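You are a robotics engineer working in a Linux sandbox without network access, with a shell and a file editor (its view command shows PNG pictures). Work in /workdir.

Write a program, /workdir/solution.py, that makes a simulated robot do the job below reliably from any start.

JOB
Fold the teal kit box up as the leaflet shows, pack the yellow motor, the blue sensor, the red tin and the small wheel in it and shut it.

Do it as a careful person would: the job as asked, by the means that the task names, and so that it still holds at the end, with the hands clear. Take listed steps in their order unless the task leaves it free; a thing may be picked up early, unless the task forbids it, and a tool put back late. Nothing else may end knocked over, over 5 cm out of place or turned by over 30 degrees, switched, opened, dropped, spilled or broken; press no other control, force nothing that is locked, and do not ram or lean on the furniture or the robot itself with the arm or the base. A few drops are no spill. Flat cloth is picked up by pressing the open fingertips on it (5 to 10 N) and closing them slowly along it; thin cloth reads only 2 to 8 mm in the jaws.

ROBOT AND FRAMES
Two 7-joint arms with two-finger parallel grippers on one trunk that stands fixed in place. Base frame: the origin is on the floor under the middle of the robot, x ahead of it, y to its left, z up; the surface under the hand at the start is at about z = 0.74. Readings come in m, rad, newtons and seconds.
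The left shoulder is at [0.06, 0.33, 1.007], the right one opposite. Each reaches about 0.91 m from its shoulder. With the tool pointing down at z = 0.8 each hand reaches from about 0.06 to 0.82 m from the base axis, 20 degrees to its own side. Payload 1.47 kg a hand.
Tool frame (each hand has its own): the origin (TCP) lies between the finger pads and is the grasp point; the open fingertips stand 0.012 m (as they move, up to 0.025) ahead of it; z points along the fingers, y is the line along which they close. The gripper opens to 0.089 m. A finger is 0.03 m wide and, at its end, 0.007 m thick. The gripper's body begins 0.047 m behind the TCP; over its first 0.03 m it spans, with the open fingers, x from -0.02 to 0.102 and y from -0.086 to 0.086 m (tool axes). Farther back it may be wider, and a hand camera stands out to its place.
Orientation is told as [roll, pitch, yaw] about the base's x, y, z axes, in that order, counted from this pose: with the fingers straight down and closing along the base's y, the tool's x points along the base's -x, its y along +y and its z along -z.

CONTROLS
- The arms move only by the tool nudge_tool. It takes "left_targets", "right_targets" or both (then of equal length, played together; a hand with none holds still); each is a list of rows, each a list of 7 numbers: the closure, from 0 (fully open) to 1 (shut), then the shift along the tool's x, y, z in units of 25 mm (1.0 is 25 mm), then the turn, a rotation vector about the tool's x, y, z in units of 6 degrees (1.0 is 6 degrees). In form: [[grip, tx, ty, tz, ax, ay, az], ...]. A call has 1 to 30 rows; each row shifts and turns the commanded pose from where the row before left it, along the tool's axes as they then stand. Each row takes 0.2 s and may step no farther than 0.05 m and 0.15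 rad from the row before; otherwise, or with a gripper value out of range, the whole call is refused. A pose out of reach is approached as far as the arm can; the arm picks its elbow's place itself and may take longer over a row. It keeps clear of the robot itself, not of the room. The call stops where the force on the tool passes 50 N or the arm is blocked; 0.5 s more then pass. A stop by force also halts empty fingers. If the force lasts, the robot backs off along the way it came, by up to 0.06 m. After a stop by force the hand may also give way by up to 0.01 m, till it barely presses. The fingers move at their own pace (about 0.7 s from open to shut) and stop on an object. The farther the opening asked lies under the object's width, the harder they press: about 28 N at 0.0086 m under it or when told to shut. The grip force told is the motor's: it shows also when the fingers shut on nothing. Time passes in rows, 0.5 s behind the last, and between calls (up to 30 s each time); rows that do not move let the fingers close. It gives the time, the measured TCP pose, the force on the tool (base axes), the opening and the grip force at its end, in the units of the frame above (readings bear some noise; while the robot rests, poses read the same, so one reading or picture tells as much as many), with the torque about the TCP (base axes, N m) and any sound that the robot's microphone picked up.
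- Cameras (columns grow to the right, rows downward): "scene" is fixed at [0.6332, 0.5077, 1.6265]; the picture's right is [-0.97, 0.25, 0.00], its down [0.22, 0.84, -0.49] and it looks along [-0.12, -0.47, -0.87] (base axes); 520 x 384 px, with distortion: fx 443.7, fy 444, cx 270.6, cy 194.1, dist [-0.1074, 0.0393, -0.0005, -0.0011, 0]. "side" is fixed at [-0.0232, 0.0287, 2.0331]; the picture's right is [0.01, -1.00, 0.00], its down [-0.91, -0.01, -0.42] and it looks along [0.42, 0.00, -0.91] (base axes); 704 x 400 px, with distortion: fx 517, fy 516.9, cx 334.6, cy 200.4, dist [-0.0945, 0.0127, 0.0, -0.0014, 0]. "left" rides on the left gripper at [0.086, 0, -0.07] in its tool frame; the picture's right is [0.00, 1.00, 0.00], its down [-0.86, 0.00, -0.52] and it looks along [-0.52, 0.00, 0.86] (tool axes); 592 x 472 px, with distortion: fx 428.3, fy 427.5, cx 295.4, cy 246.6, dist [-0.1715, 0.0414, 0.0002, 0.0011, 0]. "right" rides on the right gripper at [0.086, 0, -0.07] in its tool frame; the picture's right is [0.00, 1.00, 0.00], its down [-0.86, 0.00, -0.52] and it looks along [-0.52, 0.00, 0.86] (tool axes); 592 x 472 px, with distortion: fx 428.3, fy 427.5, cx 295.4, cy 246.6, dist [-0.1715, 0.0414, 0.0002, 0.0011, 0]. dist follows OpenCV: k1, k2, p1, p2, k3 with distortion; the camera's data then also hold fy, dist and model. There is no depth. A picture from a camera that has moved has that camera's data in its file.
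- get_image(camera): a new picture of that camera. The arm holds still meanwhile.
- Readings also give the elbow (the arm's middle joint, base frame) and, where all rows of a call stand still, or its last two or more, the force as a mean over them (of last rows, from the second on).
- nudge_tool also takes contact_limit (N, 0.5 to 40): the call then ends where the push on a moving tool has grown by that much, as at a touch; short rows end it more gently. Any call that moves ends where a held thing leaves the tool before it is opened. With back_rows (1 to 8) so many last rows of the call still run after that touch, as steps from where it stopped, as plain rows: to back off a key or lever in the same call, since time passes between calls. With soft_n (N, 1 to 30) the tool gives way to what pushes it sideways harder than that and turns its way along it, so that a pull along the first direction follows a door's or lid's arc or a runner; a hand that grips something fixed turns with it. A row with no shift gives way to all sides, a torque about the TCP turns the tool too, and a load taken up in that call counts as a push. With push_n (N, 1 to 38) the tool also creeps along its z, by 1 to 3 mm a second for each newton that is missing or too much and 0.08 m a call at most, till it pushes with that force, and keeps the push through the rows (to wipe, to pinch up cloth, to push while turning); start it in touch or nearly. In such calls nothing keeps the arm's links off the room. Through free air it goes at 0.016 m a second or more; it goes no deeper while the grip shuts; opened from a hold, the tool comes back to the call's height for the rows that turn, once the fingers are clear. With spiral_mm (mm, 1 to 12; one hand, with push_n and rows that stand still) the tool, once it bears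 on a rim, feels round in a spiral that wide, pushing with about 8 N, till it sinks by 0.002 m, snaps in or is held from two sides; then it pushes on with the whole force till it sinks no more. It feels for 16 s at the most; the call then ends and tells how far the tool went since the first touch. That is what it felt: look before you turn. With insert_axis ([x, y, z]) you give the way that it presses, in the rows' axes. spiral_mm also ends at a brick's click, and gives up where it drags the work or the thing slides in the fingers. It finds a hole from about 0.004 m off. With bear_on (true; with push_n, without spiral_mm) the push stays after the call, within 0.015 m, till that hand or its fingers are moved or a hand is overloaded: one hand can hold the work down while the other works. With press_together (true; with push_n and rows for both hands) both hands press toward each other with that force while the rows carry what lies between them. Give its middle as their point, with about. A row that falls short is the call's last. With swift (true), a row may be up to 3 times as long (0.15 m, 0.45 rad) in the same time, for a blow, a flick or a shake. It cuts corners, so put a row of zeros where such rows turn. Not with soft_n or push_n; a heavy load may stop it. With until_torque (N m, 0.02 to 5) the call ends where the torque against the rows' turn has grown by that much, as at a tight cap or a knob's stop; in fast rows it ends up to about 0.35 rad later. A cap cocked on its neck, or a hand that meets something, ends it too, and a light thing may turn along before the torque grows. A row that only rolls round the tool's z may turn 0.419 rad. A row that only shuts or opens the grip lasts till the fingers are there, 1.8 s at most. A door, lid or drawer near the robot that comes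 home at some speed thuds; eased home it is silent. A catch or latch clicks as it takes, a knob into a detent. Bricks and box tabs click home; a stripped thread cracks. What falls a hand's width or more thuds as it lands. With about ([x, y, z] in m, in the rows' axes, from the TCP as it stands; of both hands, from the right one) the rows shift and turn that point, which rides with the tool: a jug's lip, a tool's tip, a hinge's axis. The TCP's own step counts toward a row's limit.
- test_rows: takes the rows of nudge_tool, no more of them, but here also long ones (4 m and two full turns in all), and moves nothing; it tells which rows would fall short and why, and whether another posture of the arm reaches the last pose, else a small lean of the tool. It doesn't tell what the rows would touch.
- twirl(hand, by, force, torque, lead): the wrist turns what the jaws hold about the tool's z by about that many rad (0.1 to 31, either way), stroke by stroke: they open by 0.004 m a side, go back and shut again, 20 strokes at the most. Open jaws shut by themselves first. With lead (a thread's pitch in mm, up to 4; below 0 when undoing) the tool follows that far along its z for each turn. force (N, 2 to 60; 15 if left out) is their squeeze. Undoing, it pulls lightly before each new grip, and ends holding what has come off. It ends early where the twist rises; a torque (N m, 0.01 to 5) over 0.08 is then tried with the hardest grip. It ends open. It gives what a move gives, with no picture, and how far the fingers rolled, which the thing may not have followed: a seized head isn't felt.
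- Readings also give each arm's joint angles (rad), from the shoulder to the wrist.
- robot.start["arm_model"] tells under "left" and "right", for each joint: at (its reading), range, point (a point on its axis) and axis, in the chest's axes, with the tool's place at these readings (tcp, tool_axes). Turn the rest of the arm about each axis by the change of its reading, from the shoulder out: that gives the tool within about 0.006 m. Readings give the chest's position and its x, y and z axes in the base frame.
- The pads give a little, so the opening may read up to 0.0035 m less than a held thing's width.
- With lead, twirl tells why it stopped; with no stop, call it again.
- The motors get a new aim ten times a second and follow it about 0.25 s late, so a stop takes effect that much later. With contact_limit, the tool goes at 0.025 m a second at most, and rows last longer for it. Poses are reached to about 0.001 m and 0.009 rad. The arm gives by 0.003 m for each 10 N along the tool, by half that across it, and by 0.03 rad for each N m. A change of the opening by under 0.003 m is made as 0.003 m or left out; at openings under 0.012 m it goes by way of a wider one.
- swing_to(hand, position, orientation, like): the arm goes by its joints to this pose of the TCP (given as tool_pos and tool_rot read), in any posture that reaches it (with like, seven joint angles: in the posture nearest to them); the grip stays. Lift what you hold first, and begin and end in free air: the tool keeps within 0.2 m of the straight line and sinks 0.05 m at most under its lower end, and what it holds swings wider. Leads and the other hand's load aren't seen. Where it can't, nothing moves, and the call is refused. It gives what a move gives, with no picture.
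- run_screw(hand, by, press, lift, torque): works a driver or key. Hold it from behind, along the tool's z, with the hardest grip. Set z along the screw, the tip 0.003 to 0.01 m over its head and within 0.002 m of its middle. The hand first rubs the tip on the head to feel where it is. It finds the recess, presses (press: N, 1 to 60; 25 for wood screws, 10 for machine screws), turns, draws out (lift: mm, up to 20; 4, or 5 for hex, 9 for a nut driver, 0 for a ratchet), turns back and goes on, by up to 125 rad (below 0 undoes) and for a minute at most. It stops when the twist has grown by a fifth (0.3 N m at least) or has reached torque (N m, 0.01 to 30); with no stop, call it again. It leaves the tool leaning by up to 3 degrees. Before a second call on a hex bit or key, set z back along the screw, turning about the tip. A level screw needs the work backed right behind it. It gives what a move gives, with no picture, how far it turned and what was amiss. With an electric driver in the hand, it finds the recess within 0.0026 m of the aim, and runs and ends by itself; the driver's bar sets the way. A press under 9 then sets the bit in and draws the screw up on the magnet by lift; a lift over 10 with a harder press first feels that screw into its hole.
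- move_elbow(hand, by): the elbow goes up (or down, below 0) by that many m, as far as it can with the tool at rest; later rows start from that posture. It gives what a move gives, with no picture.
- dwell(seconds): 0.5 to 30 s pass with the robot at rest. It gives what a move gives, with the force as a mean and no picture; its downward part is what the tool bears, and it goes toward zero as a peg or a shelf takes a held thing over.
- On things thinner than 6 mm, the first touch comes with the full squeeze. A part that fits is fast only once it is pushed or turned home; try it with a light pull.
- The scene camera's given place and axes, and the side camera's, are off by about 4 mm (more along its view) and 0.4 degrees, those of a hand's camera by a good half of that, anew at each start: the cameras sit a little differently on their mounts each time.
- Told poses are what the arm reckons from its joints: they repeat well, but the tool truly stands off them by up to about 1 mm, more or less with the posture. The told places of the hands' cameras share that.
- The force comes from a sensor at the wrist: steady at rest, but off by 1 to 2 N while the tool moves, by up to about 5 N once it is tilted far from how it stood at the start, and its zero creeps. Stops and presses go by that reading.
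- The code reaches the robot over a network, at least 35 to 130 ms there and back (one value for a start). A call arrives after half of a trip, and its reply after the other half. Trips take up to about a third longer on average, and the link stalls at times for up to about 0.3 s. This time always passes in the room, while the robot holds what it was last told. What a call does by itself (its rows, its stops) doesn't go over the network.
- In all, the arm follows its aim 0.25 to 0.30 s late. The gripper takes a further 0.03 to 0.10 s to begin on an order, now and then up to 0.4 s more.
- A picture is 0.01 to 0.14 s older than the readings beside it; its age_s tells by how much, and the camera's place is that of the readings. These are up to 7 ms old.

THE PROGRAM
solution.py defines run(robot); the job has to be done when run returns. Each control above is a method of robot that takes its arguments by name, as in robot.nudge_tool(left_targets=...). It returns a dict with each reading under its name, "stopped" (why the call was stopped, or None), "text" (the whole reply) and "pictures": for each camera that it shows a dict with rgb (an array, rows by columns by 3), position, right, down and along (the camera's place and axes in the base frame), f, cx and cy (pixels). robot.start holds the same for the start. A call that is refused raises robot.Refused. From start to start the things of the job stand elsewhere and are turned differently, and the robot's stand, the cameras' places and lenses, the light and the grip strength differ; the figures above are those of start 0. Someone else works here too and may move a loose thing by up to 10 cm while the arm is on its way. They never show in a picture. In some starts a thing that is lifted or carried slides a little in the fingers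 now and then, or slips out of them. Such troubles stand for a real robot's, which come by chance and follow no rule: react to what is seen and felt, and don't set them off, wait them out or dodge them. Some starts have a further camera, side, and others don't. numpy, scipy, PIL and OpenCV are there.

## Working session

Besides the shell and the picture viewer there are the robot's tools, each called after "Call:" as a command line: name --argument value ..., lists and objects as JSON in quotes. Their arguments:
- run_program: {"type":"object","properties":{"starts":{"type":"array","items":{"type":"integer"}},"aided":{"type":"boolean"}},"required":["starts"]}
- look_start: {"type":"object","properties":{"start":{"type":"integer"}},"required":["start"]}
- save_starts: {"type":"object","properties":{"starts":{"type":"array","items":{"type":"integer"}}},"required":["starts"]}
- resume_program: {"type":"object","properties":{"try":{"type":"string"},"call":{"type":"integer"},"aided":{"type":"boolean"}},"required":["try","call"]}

Start 0 reads:
t: 0.0
left_tool_pos: [0.466, 0.4132, 0.9838]
left_tool_rot: [0.0, 0.0, 0.002]
left_contact_force: [0.0, 0.0, 0.0]
left_moment: [0.0, 0.0, 0.0]
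left_opening: 0.0888
left_gripper_force: 0.1
left_joint angles: [-1.443, -0.468, 1.084, 2.178, 0.436, 1.229, 2.578]
left_elbow: [0.0919, 0.2149, 1.2801]
right_tool_pos: [0.4536, -0.0905, 1.0013]
right_tool_rot: [0.0, 0.0, 0.002]
right_contact_force: [0.0, 0.0, 0.0]
right_moment: [0.0, 0.0, 0.0]
right_opening: 0.0888
right_gripper_force: 0.0
right_joint angles: [0.447, -0.051, 0.098, 1.998, 0.005, 1.194, -2.601]
right_elbow: [0.0921, -0.3092, 1.3019]
chest position: [-0.0003, -0.0, 1.0071]
chest axes: [[1.0, 0.0004, 0.0], [-0.0004, 1.0, 0.0], [0.0, 0.0, 1.0]]
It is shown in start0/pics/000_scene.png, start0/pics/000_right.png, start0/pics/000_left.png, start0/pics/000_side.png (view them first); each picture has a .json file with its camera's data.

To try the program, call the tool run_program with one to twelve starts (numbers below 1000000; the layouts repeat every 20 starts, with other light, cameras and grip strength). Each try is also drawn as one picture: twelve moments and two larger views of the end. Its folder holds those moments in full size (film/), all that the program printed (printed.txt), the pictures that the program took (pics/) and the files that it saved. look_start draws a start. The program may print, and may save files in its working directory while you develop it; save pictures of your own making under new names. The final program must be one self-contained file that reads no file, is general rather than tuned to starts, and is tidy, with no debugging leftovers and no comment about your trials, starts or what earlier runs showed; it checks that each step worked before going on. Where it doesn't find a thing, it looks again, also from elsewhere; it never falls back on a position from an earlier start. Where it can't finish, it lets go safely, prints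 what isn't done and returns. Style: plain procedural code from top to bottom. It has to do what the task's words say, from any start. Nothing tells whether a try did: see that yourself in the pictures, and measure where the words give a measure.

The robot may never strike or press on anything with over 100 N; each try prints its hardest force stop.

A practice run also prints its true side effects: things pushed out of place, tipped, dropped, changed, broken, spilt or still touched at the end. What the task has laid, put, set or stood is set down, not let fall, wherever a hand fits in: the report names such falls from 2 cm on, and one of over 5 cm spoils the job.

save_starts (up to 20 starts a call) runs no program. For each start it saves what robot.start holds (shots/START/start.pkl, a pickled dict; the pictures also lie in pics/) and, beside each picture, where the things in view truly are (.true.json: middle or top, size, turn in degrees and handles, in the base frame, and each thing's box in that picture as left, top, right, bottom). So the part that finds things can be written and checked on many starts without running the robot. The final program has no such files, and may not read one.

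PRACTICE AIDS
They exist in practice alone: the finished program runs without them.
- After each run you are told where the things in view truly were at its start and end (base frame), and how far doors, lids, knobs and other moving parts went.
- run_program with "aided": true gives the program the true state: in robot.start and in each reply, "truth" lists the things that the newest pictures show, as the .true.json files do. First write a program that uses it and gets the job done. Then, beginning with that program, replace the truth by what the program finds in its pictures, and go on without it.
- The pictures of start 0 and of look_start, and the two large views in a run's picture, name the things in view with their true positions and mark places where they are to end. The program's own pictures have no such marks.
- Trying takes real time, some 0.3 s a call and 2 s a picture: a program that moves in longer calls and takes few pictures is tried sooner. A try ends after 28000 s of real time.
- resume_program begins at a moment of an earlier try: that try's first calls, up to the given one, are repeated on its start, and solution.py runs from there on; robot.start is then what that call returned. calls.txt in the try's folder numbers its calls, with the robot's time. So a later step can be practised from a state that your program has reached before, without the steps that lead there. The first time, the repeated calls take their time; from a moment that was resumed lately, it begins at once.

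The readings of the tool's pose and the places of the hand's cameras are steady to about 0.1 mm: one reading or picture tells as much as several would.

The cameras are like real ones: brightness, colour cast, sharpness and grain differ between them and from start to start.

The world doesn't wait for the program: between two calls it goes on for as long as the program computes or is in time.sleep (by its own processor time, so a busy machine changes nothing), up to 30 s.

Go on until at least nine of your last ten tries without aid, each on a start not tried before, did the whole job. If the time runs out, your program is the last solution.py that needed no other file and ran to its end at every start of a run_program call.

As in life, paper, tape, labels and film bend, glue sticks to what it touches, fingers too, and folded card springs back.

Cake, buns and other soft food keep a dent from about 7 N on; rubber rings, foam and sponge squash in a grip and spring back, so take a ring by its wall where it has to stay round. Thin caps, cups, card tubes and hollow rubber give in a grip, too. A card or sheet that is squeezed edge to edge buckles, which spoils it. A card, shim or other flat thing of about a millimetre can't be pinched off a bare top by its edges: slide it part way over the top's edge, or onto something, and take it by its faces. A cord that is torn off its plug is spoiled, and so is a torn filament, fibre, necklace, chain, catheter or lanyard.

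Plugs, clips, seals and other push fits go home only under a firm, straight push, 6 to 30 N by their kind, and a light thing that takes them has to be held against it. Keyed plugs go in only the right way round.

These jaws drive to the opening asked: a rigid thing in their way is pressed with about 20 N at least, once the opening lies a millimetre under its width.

```bash
cd /workdir; ls -laR . | head -50; cat start0/pics/*.json; python3 -V; nproc; free -g
```

```text
.:
total 16
drwxr-xr-x  4 agent agent 4096 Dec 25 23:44 .
drwxr-xr-x 22 root  root  4096 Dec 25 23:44 ..
drwxr-xr-x  2 agent agent 4096 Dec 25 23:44 pics
drwxr-xr-x  3 agent agent 4096 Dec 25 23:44 start0

./pics:
total 8
drwxr-xr-x 2 agent agent 4096 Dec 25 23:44 .
drwxr-xr-x 4 agent agent 4096 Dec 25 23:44 ..

./start0:
total 12
drwxr-xr-x 3 agent agent 4096 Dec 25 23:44 .
drwxr-xr-x 4 agent agent 4096 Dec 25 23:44 ..
drwxr-xr-x 2 agent agent 4096 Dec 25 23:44 pics

./start0/pics:
total 1424
drwxr-xr-x 2 agent agent   4096 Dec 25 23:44 .
drwxr-xr-x 3 agent agent   4096 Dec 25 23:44 ..
-rw-r--r-- 1 agent agent    275 Jan  1  1970 000_left.json
-rw-r--r-- 1 agent agent 345922 Jan  1  1970 000_left.png
-rw-r--r-- 1 agent agent    275 Jan  1  1970 000_right.json
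-rw-r--r-- 1 agent agent 420964 Jan  1  1970 000_right.png
-rw-r--r-- 1 agent agent    278 Jan  1  1970 000_scene.json
-rw-r--r-- 1 agent agent 270151 Jan  1  1970 000_scene.png
-rw-r--r-- 1 agent agent    272 Jan  1  1970 000_side.json
-rw-r--r-- 1 agent agent 389584 Jan  1  1970 000_side.png
{"position": [0.3801, 0.4128, 1.0548], "right": [-0.0004, 1.0, -0.0007], "down": [0.8557, 0.0008, 0.5174], "along": [0.5174, -0.0003, -0.8557], "f": 428.3, "cx": 295.4, "cy": 246.6, "fy": 427.5, "dist": [-0.1715, 0.0414, 0.0002, 0.0011, 0], "model": "radial", "age_s": 0.022}{"position": [0.3693, -0.0907, 1.0718], "right": [-0.0007, 1.0, -0.0005], "down": [0.8561, 0.0008, 0.5168], "along": [0.5168, -0.0001, -0.8561], "f": 428.3, "cx": 295.4, "cy": 246.6, "fy": 427.5, "dist": [-0.1715, 0.0414, 0.0002, 0.0011, 0], "model": "radial", "age_s": 0.04}{"position": [0.6332, 0.5077, 1.6265], "right": [-0.9675, 0.2527, 0.0], "down": [0.2207, 0.8447, -0.4876], "along": [-0.1232, -0.4718, -0.8731], "f": 443.7, "cx": 270.6, "cy": 194.1, "fy": 444.0, "dist": [-0.1074, 0.0393, -0.0005, -0.0011, 0], "model": "radial", "age_s": 0.076}{"position": [-0.0232, 0.0287, 2.0331], "right": [0.0067, -1.0, 0.0], "down": [-0.9074, -0.0061, -0.4203], "along": [0.4202, 0.0028, -0.9074], "f": 517.0, "cx": 334.6, "cy": 200.4, "fy": 516.9, "dist": [-0.0945, 0.0127, 0.0, -0.0014, 0], "model": "radial", "age_s": 0.068}Python 3.13.15
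2
               total        used        free      shared  buff/cache   available
Mem:               3           0           3           0           0           3
Swap:              0           0           0
```

View /workdir/start0/pics/000_scene.png

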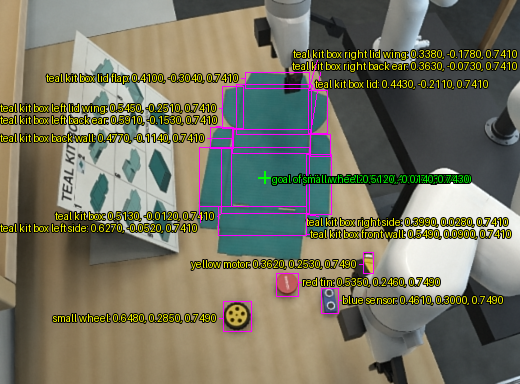

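View /workdir/start0/pics/000_right.png

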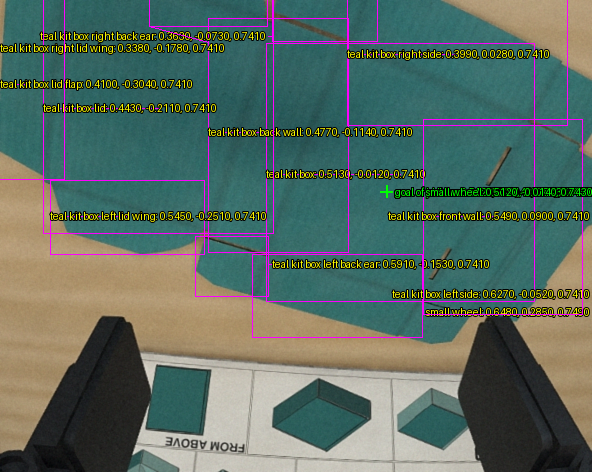

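View /workdir/start0/pics/000_left.png

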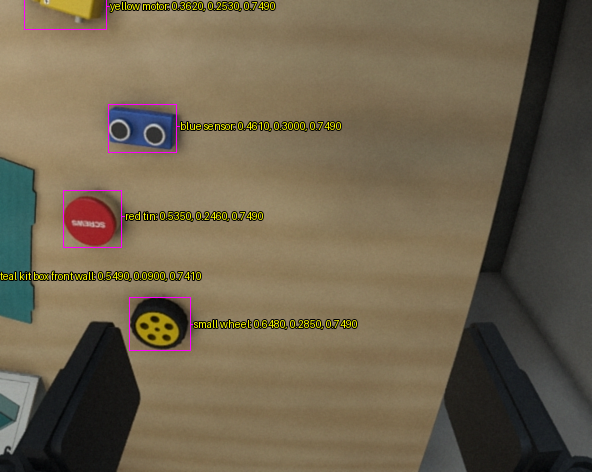

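View /workdir/start0/pics/000_side.png

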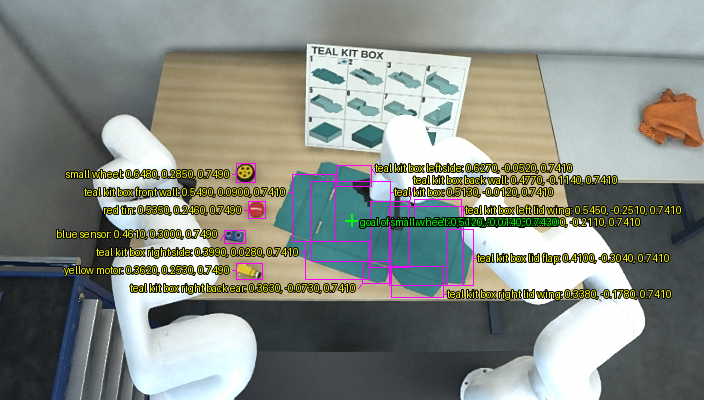

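Call:
save_starts --starts '[0,1,2,3,4,5,6,7,8,9,10,11,12,13,14,15,16,17,18,19]'

```text
shots/0: start.pkl, pics/000_scene.true.json, pics/000_right.true.json, pics/000_left.true.json, pics/000_side.true.json
shots/1: start.pkl, pics/000_scene.true.json, pics/000_right.true.json, pics/000_left.true.json, pics/000_side.true.json
shots/2: start.pkl, pics/000_scene.true.json, pics/000_right.true.json, pics/000_left.true.json, pics/000_side.true.json
shots/3: start.pkl, pics/000_scene.true.json, pics/000_right.true.json, pics/000_left.true.json, pics/000_side.true.json
shots/4: start.pkl, pics/000_scene.true.json, pics/000_right.true.json, pics/000_left.true.json, pics/000_side.true.json
shots/5: start.pkl, pics/000_scene.true.json, pics/000_right.true.json, pics/000_left.true.json, pics/000_side.true.json
shots/6: start.pkl, pics/000_scene.true.json, pics/000_right.true.json, pics/000_left.true.json, pics/000_side.true.json
shots/7: start.pkl, pics/000_scene.true.json, pics/000_right.true.json, pics/000_left.true.json, pics/000_side.true.json
shots/8: start.pkl, pics/000_scene.true.json, pics/000_right.true.json, pics/000_left.true.json, pics/000_side.true.json
shots/9: start.pkl, pics/000_scene.true.json, pics/000_right.true.json, pics/000_left.true.json, pics/000_side.true.json
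shots/10: start.pkl, pics/000_scene.true.json, pics/000_right.true.json, pics/000_left.true.json, pics/000_side.true.json
shots/11: start.pkl, pics/000_scene.true.json, pics/000_right.true.json, pics/000_left.true.json, pics/000_side.true.json
shots/12: start.pkl, pics/000_scene.true.json, pics/000_right.true.json, pics/000_left.true.json, pics/000_side.true.json
shots/13: start.pkl, pics/000_scene.true.json, pics/000_right.true.json, pics/000_left.true.json, pics/000_side.true.json
shots/14: start.pkl, pics/000_scene.true.json, pics/000_right.true.json, pics/000_left.true.json, pics/000_side.true.json
shots/15: start.pkl, pics/000_scene.true.json, pics/000_right.true.json, pics/000_left.true.json, pics/000_side.true.json
shots/16: start.pkl, pics/000_scene.true.json, pics/000_right.true.json, pics/000_left.true.json, pics/000_side.true.json
shots/17: start.pkl, pics/000_scene.true.json, pics/000_right.true.json, pics/000_left.true.json, pics/000_side.true.json
shots/18: start.pkl, pics/000_scene.true.json, pics/000_right.true.json, pics/000_left.true.json, pics/000_side.true.json
shots/19: start.pkl, pics/000_scene.true.json, pics/000_right.true.json, pics/000_left.true.json, pics/000_side.true.json
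```

```bash
cd /workdir; ls -R shots/0; cat shots/0/pics/000_scene.true.json; echo; python3 -c "
import pickle
s=pickle.load(open('shots/0/start.pkl','rb'))
for k,v in s.items():
    if k=='pictures':
        for c,p in v.items(): print(c,{a:(b if a!='rgb' else b.shape) for a,b in p.items()})
    else: print(k,':',v)
"
```

```text
shots/0:
pics
start.pkl

shots/0/pics:
000_left.json
000_left.png
000_left.true.json
000_right.json
000_right.png
000_right.true.json
000_scene.json
000_scene.png
000_scene.true.json
000_side.json
000_side.png
000_side.true.json
{"time_s": 0.0, "things": [{"name": "teal kit box", "centre": [0.513, -0.012, 0.741], "size": [0.188, 0.163, 0.003], "yaw": 161.0, "tilt": 0, "foot_top_z": [0.74, 0.743], "box": [221, 147, 309, 213]}, {"name": "yellow motor", "centre": [0.362, 0.253, 0.749], "size": [0.063, 0.032, 0.019], "yaw": -110.0, "tilt": 0, "foot_top_z": [0.74, 0.759], "box": [363, 252, 373, 273]}, {"name": "teal kit box inside", "top": [0.512, -0.014, 0.743], "size": [0.161, 0.126], "yaw": 161.0}, {"name": "blue sensor", "centre": [0.461, 0.3, 0.749], "size": [0.048, 0.025, 0.019], "yaw": -99.0, "tilt": 0, "foot_top_z": [0.74, 0.759], "box": [321, 288, 338, 313]}, {"name": "red tin", "centre": [0.535, 0.246, 0.749], "size": [0.044, 0.044, 0.018], "yaw": -95.0, "tilt": 0, "foot_top_z": [0.74, 0.758], "box": [276, 273, 298, 296]}, {"name": "small wheel", "centre": [0.648, 0.285, 0.749], "size": [0.054, 0.054, 0.018], "yaw": -108.0, "tilt": 0, "foot_top_z": [0.74, 0.758], "box": [223, 301, 251, 331]}, {"name": "teal kit box back wall", "centre": [0.477, -0.114, 0.741], "moves": "turns", "axis": [-0.94, 0.33, 0.0], "pivot": [0.486, -0.089, 0.741], "now": -0.0, "shut_open": [90.0, 0.0], "box": [232, 129, 310, 153]}, {"name": "teal kit box right back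 ear", "centre": [0.363, -0.073, 0.741], "handles": [[0.36, -0.096, 0.741]], "moves": "turns", "axis": [-0.94, 0.33, 0.0], "pivot": [0.372, -0.045, 0.741], "now": 0.0, "shut_open": [90.0, 0.0], "box": [310, 134, 330, 156]}, {"name": "teal kit box lid", "centre": [0.443, -0.211, 0.741], "moves": "turns", "axis": [-0.94, 0.33, 0.0], "pivot": [0.468, -0.139, 0.741], "now": 0.0, "shut_open": [90.0, 0.0], "box": [236, 84, 311, 134]}, {"name": "teal kit box right side", "centre": [0.399, 0.028, 0.741], "moves": "turns", "axis": [0.33, 0.94, 0.0], "pivot": [0.424, 0.019, 0.741], "now": 0.0, "shut_open": [90.0, 0.0], "box": [306, 154, 331, 214]}, {"name": "teal kit box right lid wing", "centre": [0.338, -0.178, 0.741], "handles": [[0.318, -0.184, 0.741]], "moves": "turns", "axis": [0.33, 0.94, 0.0], "pivot": [0.358, -0.182, 0.741], "now": 0.0, "shut_open": [90.0, 0.0], "box": [308, 90, 327, 133]}, {"name": "teal kit box left back ear", "centre": [0.591, -0.153, 0.741], "handles": [[0.573, -0.171, 0.741]], "moves": "turns", "axis": [-0.94, 0.33, 0.0], "pivot": [0.601, -0.126, 0.741], "now": 0.0, "shut_open": [90.0, 0.0], "box": [210, 127, 233, 148]}, {"name": "teal kit box left side", "centre": [0.627, -0.052, 0.741], "moves": "turns", "axis": [-0.33, -0.94, 0.0], "pivot": [0.601, -0.043, 0.741], "now": 0.0, "shut_open": [90.0, 0.0], "box": [199, 147, 231, 206]}, {"name": "teal kit box left lid wing", "centre": [0.545, -0.251, 0.741], "handles": [[0.557, -0.268, 0.741]], "moves": "turns", "axis": [-0.33, -0.94, 0.0], "pivot": [0.527, -0.241, 0.741], "now": 0.0, "shut_open": [90.0, 0.0], "box": [222, 86, 243, 128]}, {"name": "teal kit box front wall", "centre": [0.549, 0.09, 0.741], "moves": "turns", "axis": [0.94, -0.33, 0.0], "pivot": [0.54, 0.065, 0.741], "now": -0.0, "shut_open":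 [90.0, 0.0], "box": [218, 206, 306, 235]}, {"name": "teal kit box lid flap", "centre": [0.41, -0.304, 0.741], "handles": [[0.405, -0.318, 0.741]], "moves": "turns", "axis": [-0.94, 0.33, 0.0], "pivot": [0.417, -0.283, 0.741], "now": 0.0, "shut_open": [90.0, 0.0], "box": [245, 72, 309, 88]}]}
stopped : None
text : t: 0.0
left_tool_pos: [0.466, 0.4132, 0.9838]
left_tool_rot: [0.0, 0.0, 0.002]
left_contact_force: [0.0, 0.0, 0.0]
left_moment: [0.0, 0.0, 0.0]
left_opening: 0.0888
left_gripper_force: 0.1
left_joint angles: [-1.443, -0.468, 1.084, 2.178, 0.436, 1.229, 2.578]
left_elbow: [0.0919, 0.2149, 1.2801]
right_tool_pos: [0.4536, -0.0905, 1.0013]
right_tool_rot: [0.0, 0.0, 0.002]
right_contact_force: [0.0, 0.0, 0.0]
right_moment: [0.0, 0.0, 0.0]
right_opening: 0.0888
right_gripper_force: 0.0
right_joint angles: [0.447, -0.051, 0.098, 1.998, 0.005, 1.194, -2.601]
right_elbow: [0.0921, -0.3092, 1.3019]
chest position: [-0.0003, -0.0, 1.0071]
chest axes: [[1.0, 0.0004, 0.0], [-0.0004, 1.0, 0.0], [0.0, 0.0, 1.0]]
t : 0.0
left_tool_pos : [0.466, 0.4132, 0.9838]
left_tool_rot : [0.0, 0.0, 0.002]
left_contact_force : [0.0, 0.0, 0.0]
left_moment : [0.0, 0.0, 0.0]
left_opening : 0.0888
left_gripper_force : 0.1
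left_joint angles : [-1.443, -0.468, 1.084, 2.178, 0.436, 1.229, 2.578]
left_elbow : [0.0919, 0.2149, 1.2801]
right_tool_pos : [0.4536, -0.0905, 1.0013]
right_tool_rot : [0.0, 0.0, 0.002]
right_contact_force : [0.0, 0.0, 0.0]
right_moment : [0.0, 0.0, 0.0]
right_opening : 0.0888
right_gripper_force : 0.0
right_joint angles : [0.447, -0.051, 0.098, 1.998, 0.005, 1.194, -2.601]
right_elbow : [0.0921, -0.3092, 1.3019]
chest position : [-0.0003, -0.0, 1.0071]
chest axes : [[1.0, 0.0004, 0.0], [-0.0004, 1.0, 0.0], [0.0, 0.0, 1.0]]
scene {'position': array([0.6332, 0.5077, 1.6265]), 'right': array([-0.9675,  0.2527,  0.    ]), 'down': array([ 0.2207,  0.8447, -0.4876]), 'along': array([-0.1232, -0.4718, -0.8731]), 'f': 443.7, 'cx': 270.6, 'cy': 194.1, 'fy': 444.0, 'dist': array([-0.1074,  0.0393, -0.0005, -0.0011,  0.    ]), 'model': 'radial', 'age_s': 0.076, 'rgb': (384, 520, 3)}
right {'position': array([ 0.3693, -0.0907,  1.0718]), 'right': array([-7.e-04,  1.e+00, -5.e-04]), 'down': array([8.561e-01, 8.000e-04, 5.168e-01]), 'along': array([ 5.168e-01, -1.000e-04, -8.561e-01]), 'f': 428.3, 'cx': 295.4, 'cy': 246.6, 'fy': 427.5, 'dist': array([-0.1715,  0.0414,  0.0002,  0.0011,  0.    ]), 'model': 'radial', 'age_s': 0.04, 'rgb': (472, 592, 3)}
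left {'position': array([0.3801, 0.4128, 1.0548]), 'right': array([-4.e-04,  1.e+00, -7.e-04]), 'down': array([8.557e-01, 8.000e-04, 5.174e-01]), 'along': array([ 5.174e-01, -3.000e-04, -8.557e-01]), 'f': 428.3, 'cx': 295.4, 'cy': 246.6, 'fy': 427.5, 'dist': array([-0.1715,  0.0414,  0.0002,  0.0011,  0.    ]), 'model': 'radial', 'age_s': 0.022, 'rgb': (472, 592, 3)}
side {'position': array([-0.0232,  0.0287,  2.0331]), 'right': array([ 0.0067, -1.    ,  0.    ]), 'down': array([-0.9074, -0.0061, -0.4203]), 'along': array([ 0.4202,  0.0028, -0.9074]), 'f': 517.0, 'cx': 334.6, 'cy': 200.4, 'fy': 516.9, 'dist': array([-0.0945,  0.0127,  0.    , -0.0014,  0.    ]), 'model': 'radial', 'age_s': 0.068, 'rgb': (400, 704, 3)}
arm_model : {'left': {'at': [-1.44321, -0.46688, 1.08333, 2.17817, 0.43651, 1.22784, 2.5782], 'range': [[-3.05433, 3.05433], [-2.02458, 2.05949], [-3.05433, 3.05433], [-0.05236, 3.15905], [-3.05433, 3.05433], [-1.65806, 3.10669], [-3.05433, 3.05433]], 'point': [[0.06, 0.33, 0.0], [0.06, 0.33, 0.0], [0.0432, 0.1992, 0.2616], [0.092, 0.2151, 0.2727], [0.4021, 0.3724, 0.2236], [0.4021, 0.3724, 0.2236], [0.4663, 0.413, 0.1266]], 'axis': [[0.0, 0.0, -1.0], [-0.9919, 0.1272, 0.0], [0.0572, 0.4465, -0.893], [-0.3643, 0.8421, 0.3977], [-0.7959, -0.5033, 0.3365], [-0.5346, 0.8451, -0.0005], [0.0, 0.0006, 1.0]], 'slides': [False, False, False, False, False, False, False], 'tcp': [0.4663, 0.4129, -0.0232], 'tool_axes': [[-1.0, -0.0006, 0.0], [-0.0006, 1.0, -0.0006], [0.0, -0.0006, -1.0]]}, 'right': {'at': [0.44628, -0.05009, 0.09774, 1.9977, 0.00541, 1.19433, -2.60037], 'range': [[-3.05433, 3.05433], [-2.02458, 2.05949], [-3.05433, 3.05433], [-0.05236, 3.15905], [-3.05433, 3.05433], [-1.65806, 3.10669], [-3.05433, 3.05433]], 'point': [[0.06, -0.33, 0.0], [0.06, -0.33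, 0.0], [0.0468, -0.3363, 0.2926], [0.0916, -0.3092, 0.2952], [0.3887, -0.1299, 0.2412], [0.3887, -0.1299, 0.2412], [0.4537, -0.0907, 0.1442]], 'axis': [[0.0, 0.0, 1.0], [-0.4316, 0.9021, 0.0], [-0.0452, -0.0216, 0.9987], [-0.5175, 0.8557, -0.0049], [0.7965, 0.4796, -0.3682], [-0.5158, 0.8567, 0.0002], [-0.0006, -0.0002, -1.0]], 'slides': [False, False, False, False, False, False, False], 'tcp': [0.4536, -0.0907, -0.0056], 'tool_axes': [[-1.0, -0.0007, 0.0006], [-0.0007, 1.0, -0.0002], [-0.0006, -0.0002, -1.0]]}}
```

```bash
cd /workdir; mkdir -p dev; cat > dev/summ.py <<'E'
import pickle, json, numpy as np, cv2
ims=[]
for i in range(20):
    s=pickle.load(open(f'shots/{i}/start.pkl','rb'))
    T={}
    for c in s['pictures']:
        for t in json.load(open(f'shots/{i}/pics/000_{c}.true.json'))['things']: T[t['name']]=t
    b=T['teal kit box']
    print(i,list(s['pictures']),b['centre'],b['size'],b['yaw'],T['teal kit box inside']['size'], s['left_tool_pos'], s['right_tool_pos'], s['chest position'])
    for n,t in T.items():
        if not n.startswith('teal'): print('     ',n,t.get('centre'),t.get('size'),t.get('yaw'))
    im=s['pictures']['scene']['rgb']
    im=cv2.resize(im,(480,360)).copy()
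    cv2.putText(im,str(i),(5,25),0,1,(255,255,0),2)
    ims.append(im)
g=np.vstack([np.hstack(ims[r*4:r*4+4]) for r in range(5)])
cv2.imwrite('dev/all_scene.png',g[...,::-1])
E
python3 dev/summ.py
```

```text
0 ['scene', 'right', 'left', 'side'] [0.513, -0.012, 0.741] [0.188, 0.163, 0.003] 161.0 [0.161, 0.126] [0.466, 0.4132, 0.9838] [0.4536, -0.0905, 1.0013] [-0.0003, -0.0, 1.0071]
      yellow motor [0.362, 0.253, 0.749] [0.063, 0.032, 0.019] -110.0
      blue sensor [0.461, 0.3, 0.749] [0.048, 0.025, 0.019] -99.0
      red tin [0.535, 0.246, 0.749] [0.044, 0.044, 0.018] -95.0
      small wheel [0.648, 0.285, 0.749] [0.054, 0.054, 0.018] -108.0
1 ['scene', 'right', 'left', 'side'] [0.491, -0.02, 0.741] [0.188, 0.163, 0.003] 153.0 [0.161, 0.126] [0.5131, 0.4268, 0.9811] [0.5407, -0.0351, 1.026] [-0.0001, 0.0002, 1.007]
      yellow motor [0.353, 0.242, 0.749] [0.063, 0.032, 0.019] -72.0
      blue sensor [0.445, 0.224, 0.749] [0.048, 0.025, 0.019] -80.0
      red tin [0.531, 0.231, 0.749] [0.044, 0.044, 0.018] -124.0
      small wheel [0.617, 0.25, 0.749] [0.054, 0.054, 0.018] -116.0
      box leaflet [0.808, -0.028, 0.873] [0.42, 0.193, 0.265] -89.0
2 ['scene', 'right', 'left', 'side'] [0.442, -0.024, 0.741] [0.188, 0.163, 0.003] 168.0 [0.161, 0.126] [0.4751, 0.3353, 0.995] [0.4584, -0.0636, 0.9969] [-0.0, 0.0, 1.007]
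      yellow motor [0.335, 0.234, 0.749] [0.063, 0.032, 0.019] -100.0
      blue sensor [0.413, 0.261, 0.749] [0.048, 0.025, 0.019] -86.0
      red tin [0.47, 0.241, 0.749] [0.044, 0.044, 0.018] -79.0
      small wheel [0.576, 0.239, 0.749] [0.054, 0.054, 0.018] -102.0
3 ['scene', 'right', 'left', 'side'] [0.525, -0.039, 0.741] [0.188, 0.163, 0.003] 168.0 [0.161, 0.126] [0.464, 0.3851, 0.9797] [0.3868, -0.0643, 1.0773] [-0.0001, 0.0, 1.0069]
      yellow motor [0.379, 0.227, 0.749] [0.063, 0.032, 0.019] -81.0
      blue sensor [0.461, 0.243, 0.749] [0.048, 0.025, 0.019] -100.0
      red tin [0.536, 0.3, 0.749] [0.044, 0.044, 0.018] -100.0
      small wheel [0.612, 0.306, 0.749] [0.054, 0.054, 0.018] -99.0
4 ['scene', 'right', 'left', 'side'] [0.517, -0.099, 0.741] [0.188, 0.163, 0.003] 168.0 [0.161, 0.126] [0.3835, 0.2586, 1.0825] [0.4554, -0.0831, 0.9909] [-0.0, -0.0, 1.0071]
      yellow motor [0.377, 0.236, 0.749] [0.063, 0.032, 0.019] -72.0
      blue sensor [0.437, 0.215, 0.749] [0.048, 0.025, 0.019] -93.0
      red tin [0.543, 0.258, 0.749] [0.044, 0.044, 0.018] -88.0
      small wheel [0.64, 0.252, 0.749] [0.054, 0.054, 0.018] -83.0
5 ['scene', 'right', 'left', 'side'] [0.42, -0.041, 0.741] [0.188, 0.163, 0.003] -175.0 [0.161, 0.126] [0.4947, 0.4241, 1.0283] [0.4616, -0.0263, 1.0178] [-0.0, 0.0001, 1.0072]
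      yellow motor [0.288, 0.277, 0.749] [0.063, 0.032, 0.019] -110.0
      blue sensor [0.345, 0.223, 0.749] [0.048, 0.025, 0.019] -89.0
      red tin [0.409, 0.237, 0.749] [0.044, 0.044, 0.018] -113.0
      small wheel [0.538, 0.296, 0.749] [0.054, 0.054, 0.018] -53.0
      box leaflet [0.709, -0.062, 0.873] [0.42, 0.193, 0.265] -101.0
6 ['scene', 'right', 'left', 'side'] [0.443, -0.044, 0.741] [0.188, 0.163, 0.003] 164.0 [0.161, 0.126] [0.564, 0.3446, 0.9734] [0.3875, -0.0558, 1.0642] [-0.0002, 0.0003, 1.0071]
      yellow motor [0.391, 0.244, 0.749] [0.063, 0.032, 0.019] -93.0
      blue sensor [0.461, 0.234, 0.749] [0.048, 0.025, 0.019] -94.0
      red tin [0.529, 0.211, 0.749] [0.044, 0.044, 0.018] -87.0
      small wheel [0.628, 0.263, 0.749] [0.054, 0.054, 0.018] -106.0
7 ['scene', 'right', 'left', 'side'] [0.49, -0.046, 0.741] [0.188, 0.163, 0.003] 175.0 [0.161, 0.126] [0.4034, 0.2984, 1.0369] [0.4505, -0.1065, 1.0065] [0.0, -0.0, 1.0071]
      yellow motor [0.379, 0.248, 0.749] [0.063, 0.032, 0.019] -109.0
      blue sensor [0.465, 0.227, 0.749] [0.048, 0.025, 0.019] -69.0
      red tin [0.526, 0.195, 0.749] [0.044, 0.044, 0.018] -85.0
      small wheel [0.603, 0.239, 0.749] [0.054, 0.054, 0.018] -120.0
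8 ['scene', 'right', 'left', 'side'] [0.508, -0.055, 0.741] [0.188, 0.163, 0.003] 156.0 [0.161, 0.126] [0.4939, 0.3401, 1.054] [0.379, -0.0992, 1.0664] [0.0002, 0.0, 1.0071]
      yellow motor [0.4, 0.248, 0.749] [0.063, 0.032, 0.019] -104.0
      blue sensor [0.46, 0.26, 0.749] [0.048, 0.025, 0.019] -111.0
      red tin [0.535, 0.219, 0.749] [0.044, 0.044, 0.018] -96.0
      small wheel [0.622, 0.221, 0.749] [0.054, 0.054, 0.018] -75.0
9 ['scene', 'right', 'left', 'side'] [0.366, -0.103, 0.741] [0.188, 0.163, 0.003] -169.0 [0.161, 0.126] [0.3708, 0.277, 1.0825] [0.4585, -0.064, 0.998] [0.0001, 0.0001, 1.007]
      yellow motor [0.293, 0.255, 0.749] [0.063, 0.032, 0.019] -68.0
      blue sensor [0.353, 0.171, 0.749] [0.048, 0.025, 0.019] -102.0
      red tin [0.418, 0.232, 0.749] [0.044, 0.044, 0.018] -112.0
      small wheel [0.525, 0.25, 0.749] [0.054, 0.054, 0.018] -112.0
      box leaflet [0.708, -0.08, 0.873] [0.42, 0.193, 0.265] -91.0
10 ['scene', 'right', 'left', 'side'] [0.447, 0.022, 0.741] [0.188, 0.163, 0.003] -142.0 [0.161, 0.126] [0.4403, 0.4972, 1.0825] [0.4624, -0.0205, 1.0136] [-0.0, 0.0001, 1.007]
      yellow motor [0.362, 0.302, 0.749] [0.063, 0.032, 0.019] -63.0
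      blue sensor [0.463, 0.308, 0.749] [0.048, 0.025, 0.019] -120.0
      red tin [0.536, 0.257, 0.749] [0.044, 0.044, 0.018] -98.0
      small wheel [0.629, 0.296, 0.749] [0.054, 0.054, 0.018] -106.0
11 ['scene', 'right', 'left', 'side'] [0.46, -0.012, 0.741] [0.188, 0.163, 0.003] 148.0 [0.161, 0.126] [0.384, 0.3294, 1.0583] [0.4595, -0.0587, 1.0079] [0.0, 0.0001, 1.0069]
      yellow motor [0.326, 0.28, 0.749] [0.063, 0.032, 0.019] -76.0
      blue sensor [0.391, 0.246, 0.749] [0.048, 0.025, 0.019] -75.0
      red tin [0.468, 0.276, 0.749] [0.044, 0.044, 0.018] -107.0
      small wheel [0.578, 0.299, 0.749] [0.054, 0.054, 0.018] -121.0
      box leaflet [0.736, -0.021, 0.873] [0.42, 0.193, 0.265] -100.0
12 ['scene', 'right', 'left', 'side'] [0.518, -0.107, 0.741] [0.188, 0.163, 0.003] 178.0 [0.161, 0.126] [0.3957, 0.2395, 1.0801] [0.4545, -0.0874, 0.9941] [-0.0001, -0.0001, 1.0071]
      yellow motor [0.391, 0.205, 0.749] [0.063, 0.032, 0.019] -110.0
      blue sensor [0.465, 0.202, 0.749] [0.048, 0.025, 0.019] -91.0
      red tin [0.529, 0.182, 0.749] [0.044, 0.044, 0.018] -87.0
      small wheel [0.614, 0.259, 0.749] [0.054, 0.054, 0.018] -63.0
13 ['scene', 'right', 'left', 'side'] [0.441, 0.039, 0.741] [0.188, 0.163, 0.003] 179.0 [0.161, 0.126] [0.4765, 0.4633, 1.0229] [0.3912, 0.0295, 1.063] [-0.0001, 0.0001, 1.0071]
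      yellow motor [0.321, 0.273, 0.749] [0.063, 0.032, 0.019] -61.0
      blue sensor [0.409, 0.283, 0.749] [0.048, 0.025, 0.019] -80.0
      red tin [0.482, 0.338, 0.749] [0.044, 0.044, 0.018] -111.0
      small wheel [0.576, 0.325, 0.749] [0.054, 0.054, 0.018] -59.0
14 ['scene', 'right', 'left', 'side'] [0.498, -0.1, 0.741] [0.188, 0.163, 0.003] 155.0 [0.161, 0.126] [0.4585, 0.2742, 0.9827] [0.4356, -0.1562, 0.9925] [0.0002, -0.0001, 1.007]
      yellow motor [0.355, 0.174, 0.749] [0.063, 0.032, 0.019] -110.0
      blue sensor [0.447, 0.217, 0.749] [0.048, 0.025, 0.019] -95.0
      red tin [0.509, 0.182, 0.749] [0.044, 0.044, 0.018] -116.0
      small wheel [0.595, 0.257, 0.749] [0.054, 0.054, 0.018] -85.0
15 ['scene', 'right', 'left', 'side'] [0.465, -0.079, 0.741] [0.188, 0.163, 0.003] -165.0 [0.161, 0.126] [0.4737, 0.4208, 1.0278] [0.384, -0.0756, 1.0756] [0.0, 0.0, 1.0072]
      yellow motor [0.373, 0.196, 0.749] [0.063, 0.032, 0.019] -100.0
      blue sensor [0.44, 0.213, 0.749] [0.048, 0.025, 0.019] -65.0
      red tin [0.515, 0.228, 0.749] [0.044, 0.044, 0.018] -101.0
      small wheel [0.598, 0.231, 0.749] [0.054, 0.054, 0.018] -109.0
16 ['scene', 'right', 'left', 'side'] [0.426, -0.076, 0.741] [0.188, 0.163, 0.003] -168.0 [0.161, 0.126] [0.4383, 0.278, 1.0184] [0.3848, -0.0705, 1.0675] [0.0002, -0.0002, 1.007]
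      yellow motor [0.276, 0.197, 0.749] [0.063, 0.032, 0.019] -118.0
      blue sensor [0.365, 0.218, 0.749] [0.048, 0.025, 0.019] -98.0
      red tin [0.426, 0.221, 0.749] [0.044, 0.044, 0.018] -110.0
      small wheel [0.525, 0.226, 0.749] [0.054, 0.054, 0.018] -99.0
17 ['scene', 'right', 'left', 'side'] [0.412, -0.078, 0.741] [0.188, 0.163, 0.003] 176.0 [0.161, 0.126] [0.4852, 0.4493, 0.9848] [0.5779, -0.0907, 0.9755] [-0.0002, 0.0, 1.0069]
      yellow motor [0.288, 0.302, 0.749] [0.063, 0.032, 0.019] -105.0
      blue sensor [0.348, 0.235, 0.749] [0.048, 0.025, 0.019] -101.0
      red tin [0.413, 0.245, 0.749] [0.044, 0.044, 0.018] -109.0
      small wheel [0.521, 0.275, 0.749] [0.054, 0.054, 0.018] -110.0
      box leaflet [0.688, -0.096, 0.873] [0.42, 0.193, 0.265] -86.0
18 ['scene', 'right', 'left', 'side'] [0.431, -0.028, 0.741] [0.188, 0.163, 0.003] 152.0 [0.161, 0.126] [0.5291, 0.3584, 1.0206] [0.4622, -0.03, 1.0464] [0.0001, 0.0, 1.0068]
      yellow motor [0.313, 0.208, 0.749] [0.063, 0.032, 0.019] -77.0
      blue sensor [0.39, 0.227, 0.749] [0.048, 0.025, 0.019] -72.0
      red tin [0.461, 0.239, 0.749] [0.044, 0.044, 0.018] -70.0
      small wheel [0.569, 0.218, 0.749] [0.054, 0.054, 0.018] -104.0
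19 ['scene', 'right', 'left', 'side'] [0.46, -0.037, 0.741] [0.188, 0.163, 0.003] 178.0 [0.161, 0.126] [0.4785, 0.4438, 1.0211] [0.4489, -0.1116, 1.0359] [0.0001, -0.0, 1.007]
      yellow motor [0.308, 0.222, 0.749] [0.063, 0.032, 0.019] -72.0
      blue sensor [0.389, 0.258, 0.749] [0.048, 0.025, 0.019] -61.0
      red tin [0.472, 0.203, 0.749] [0.044, 0.044, 0.018] -99.0
      small wheel [0.599, 0.248, 0.749] [0.054, 0.054, 0.018] -128.0
```

View /workdir/dev/all_scene.png

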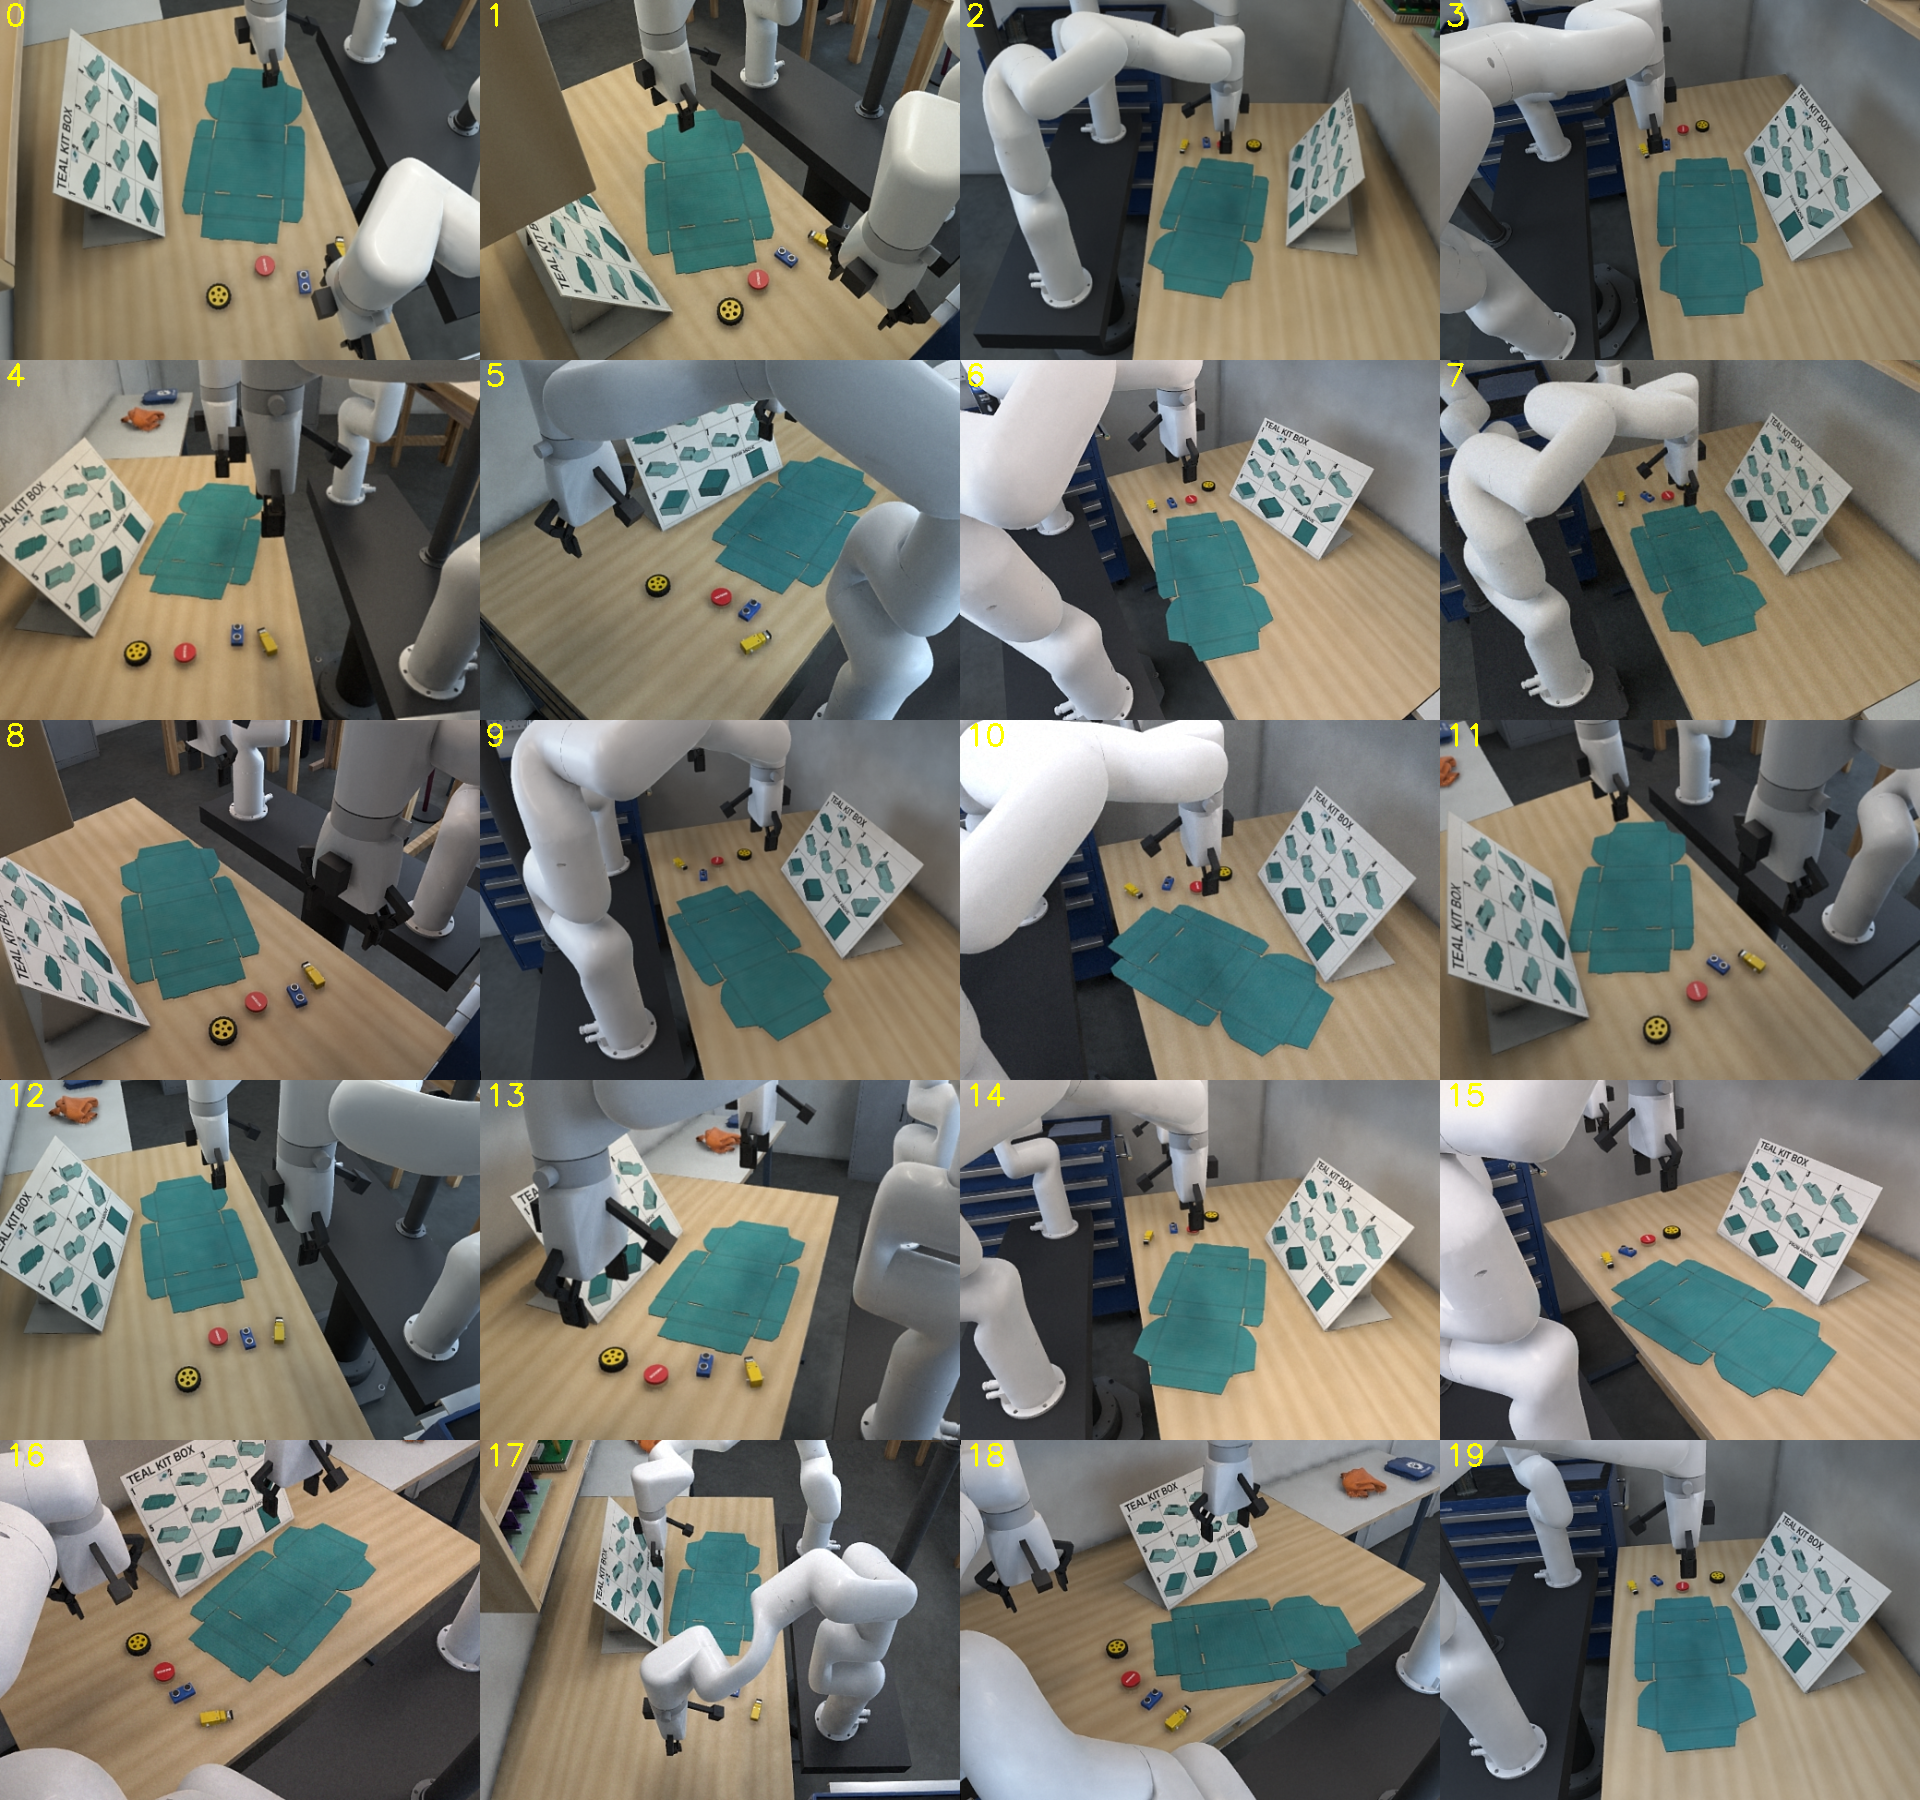

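```bash
cd /workdir; cat > dev/lib0.py <<'E'
import numpy as np, cv2, pickle
from scipy.spatial.transform import Rotation as Rot
R0=np.diag([-1.,1.,-1.])
def rpyR(r): return Rot.from_euler('xyz',r).as_matrix()@R0
def Rrpy(R): return Rot.from_matrix(R@R0.T).as_euler('xyz')
def E(r=0,p=0,y=0): return rpyR(np.radians([r,p,y]))
class S: pass
def init(robot):
    S.robot=robot; S.last=robot.start; S.grip={'left':0.,'right':0.}
def pose(h): return np.array(S.last[h+'_tool_pos']), rpyR(S.last[h+'_tool_rot'])
def rows_to(p0,R0_,p1,R1,g,step=0.04,ang=0.14,n=None):
    rv=Rot.from_matrix(R0_.T@R1).as_rotvec()
    if n is None: n=max(1,int(np.ceil(max(np.linalg.norm(p1-p0)/step,np.linalg.norm(rv)/ang))))
    out=[];R=R0_
    for i in range(n):
        out.append([g]+list(R.T@(p1-p0)/n/0.025)+list(rv/n/np.radians(6)))
        R=R@Rot.from_rotvec(rv/n).as_matrix()
    return out
def go(h,p,R,g=None,step=0.04,**kw):
    if g is not None: S.grip[h]=g
    p0,Ra=pose(h)
    rows=rows_to(p0,Ra,np.array(p,float),R,S.grip[h],step)
    for i in range(0,len(rows),30):
        S.last=S.robot.nudge_tool(**{h+'_targets':rows[i:i+30]},**kw)
        if S.last['stopped']: print('stopped',S.last['stopped']); break
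    return S.last
E
cat dev/lib0.py > solution.py; cat >> solution.py <<'E'
def run(robot):
    init(robot)
    out={}
    r=go('right',[0.60,-0.03,1.0],E(0,-25,0)); print(r['text']); print(r['pictures'].keys())
    r=robot.get_image(camera='right'); print(r['text']); print(r.keys()); out['l0']=r['pictures']['right']
    for k,(y,z) in enumerate([(0.06,0.98),(-0.12,0.98),(-0.12,0.90),(0.06,0.90)]):
        go('right',[0.69,y,z],E(0,-25,0))
        out['l%d'%(k+1)]=robot.get_image(camera='right')['pictures']['right']
    go('right',[0.5,-0.03,1.0],E(0,0,0))
    for k,(x,y) in enumerate([(0.52,0.07),(0.45,-0.07),(0.40,-0.22)]):
        r=go('right',[x,y,1.0],E(0,31,0)); print(r['text'])
        out['b%d'%k]=robot.get_image(camera='right')['pictures']['right']
    pickle.dump(out,open('look0.pkl','wb'))
    print(r.get('truth'))
E
```

```text
(no output)
```

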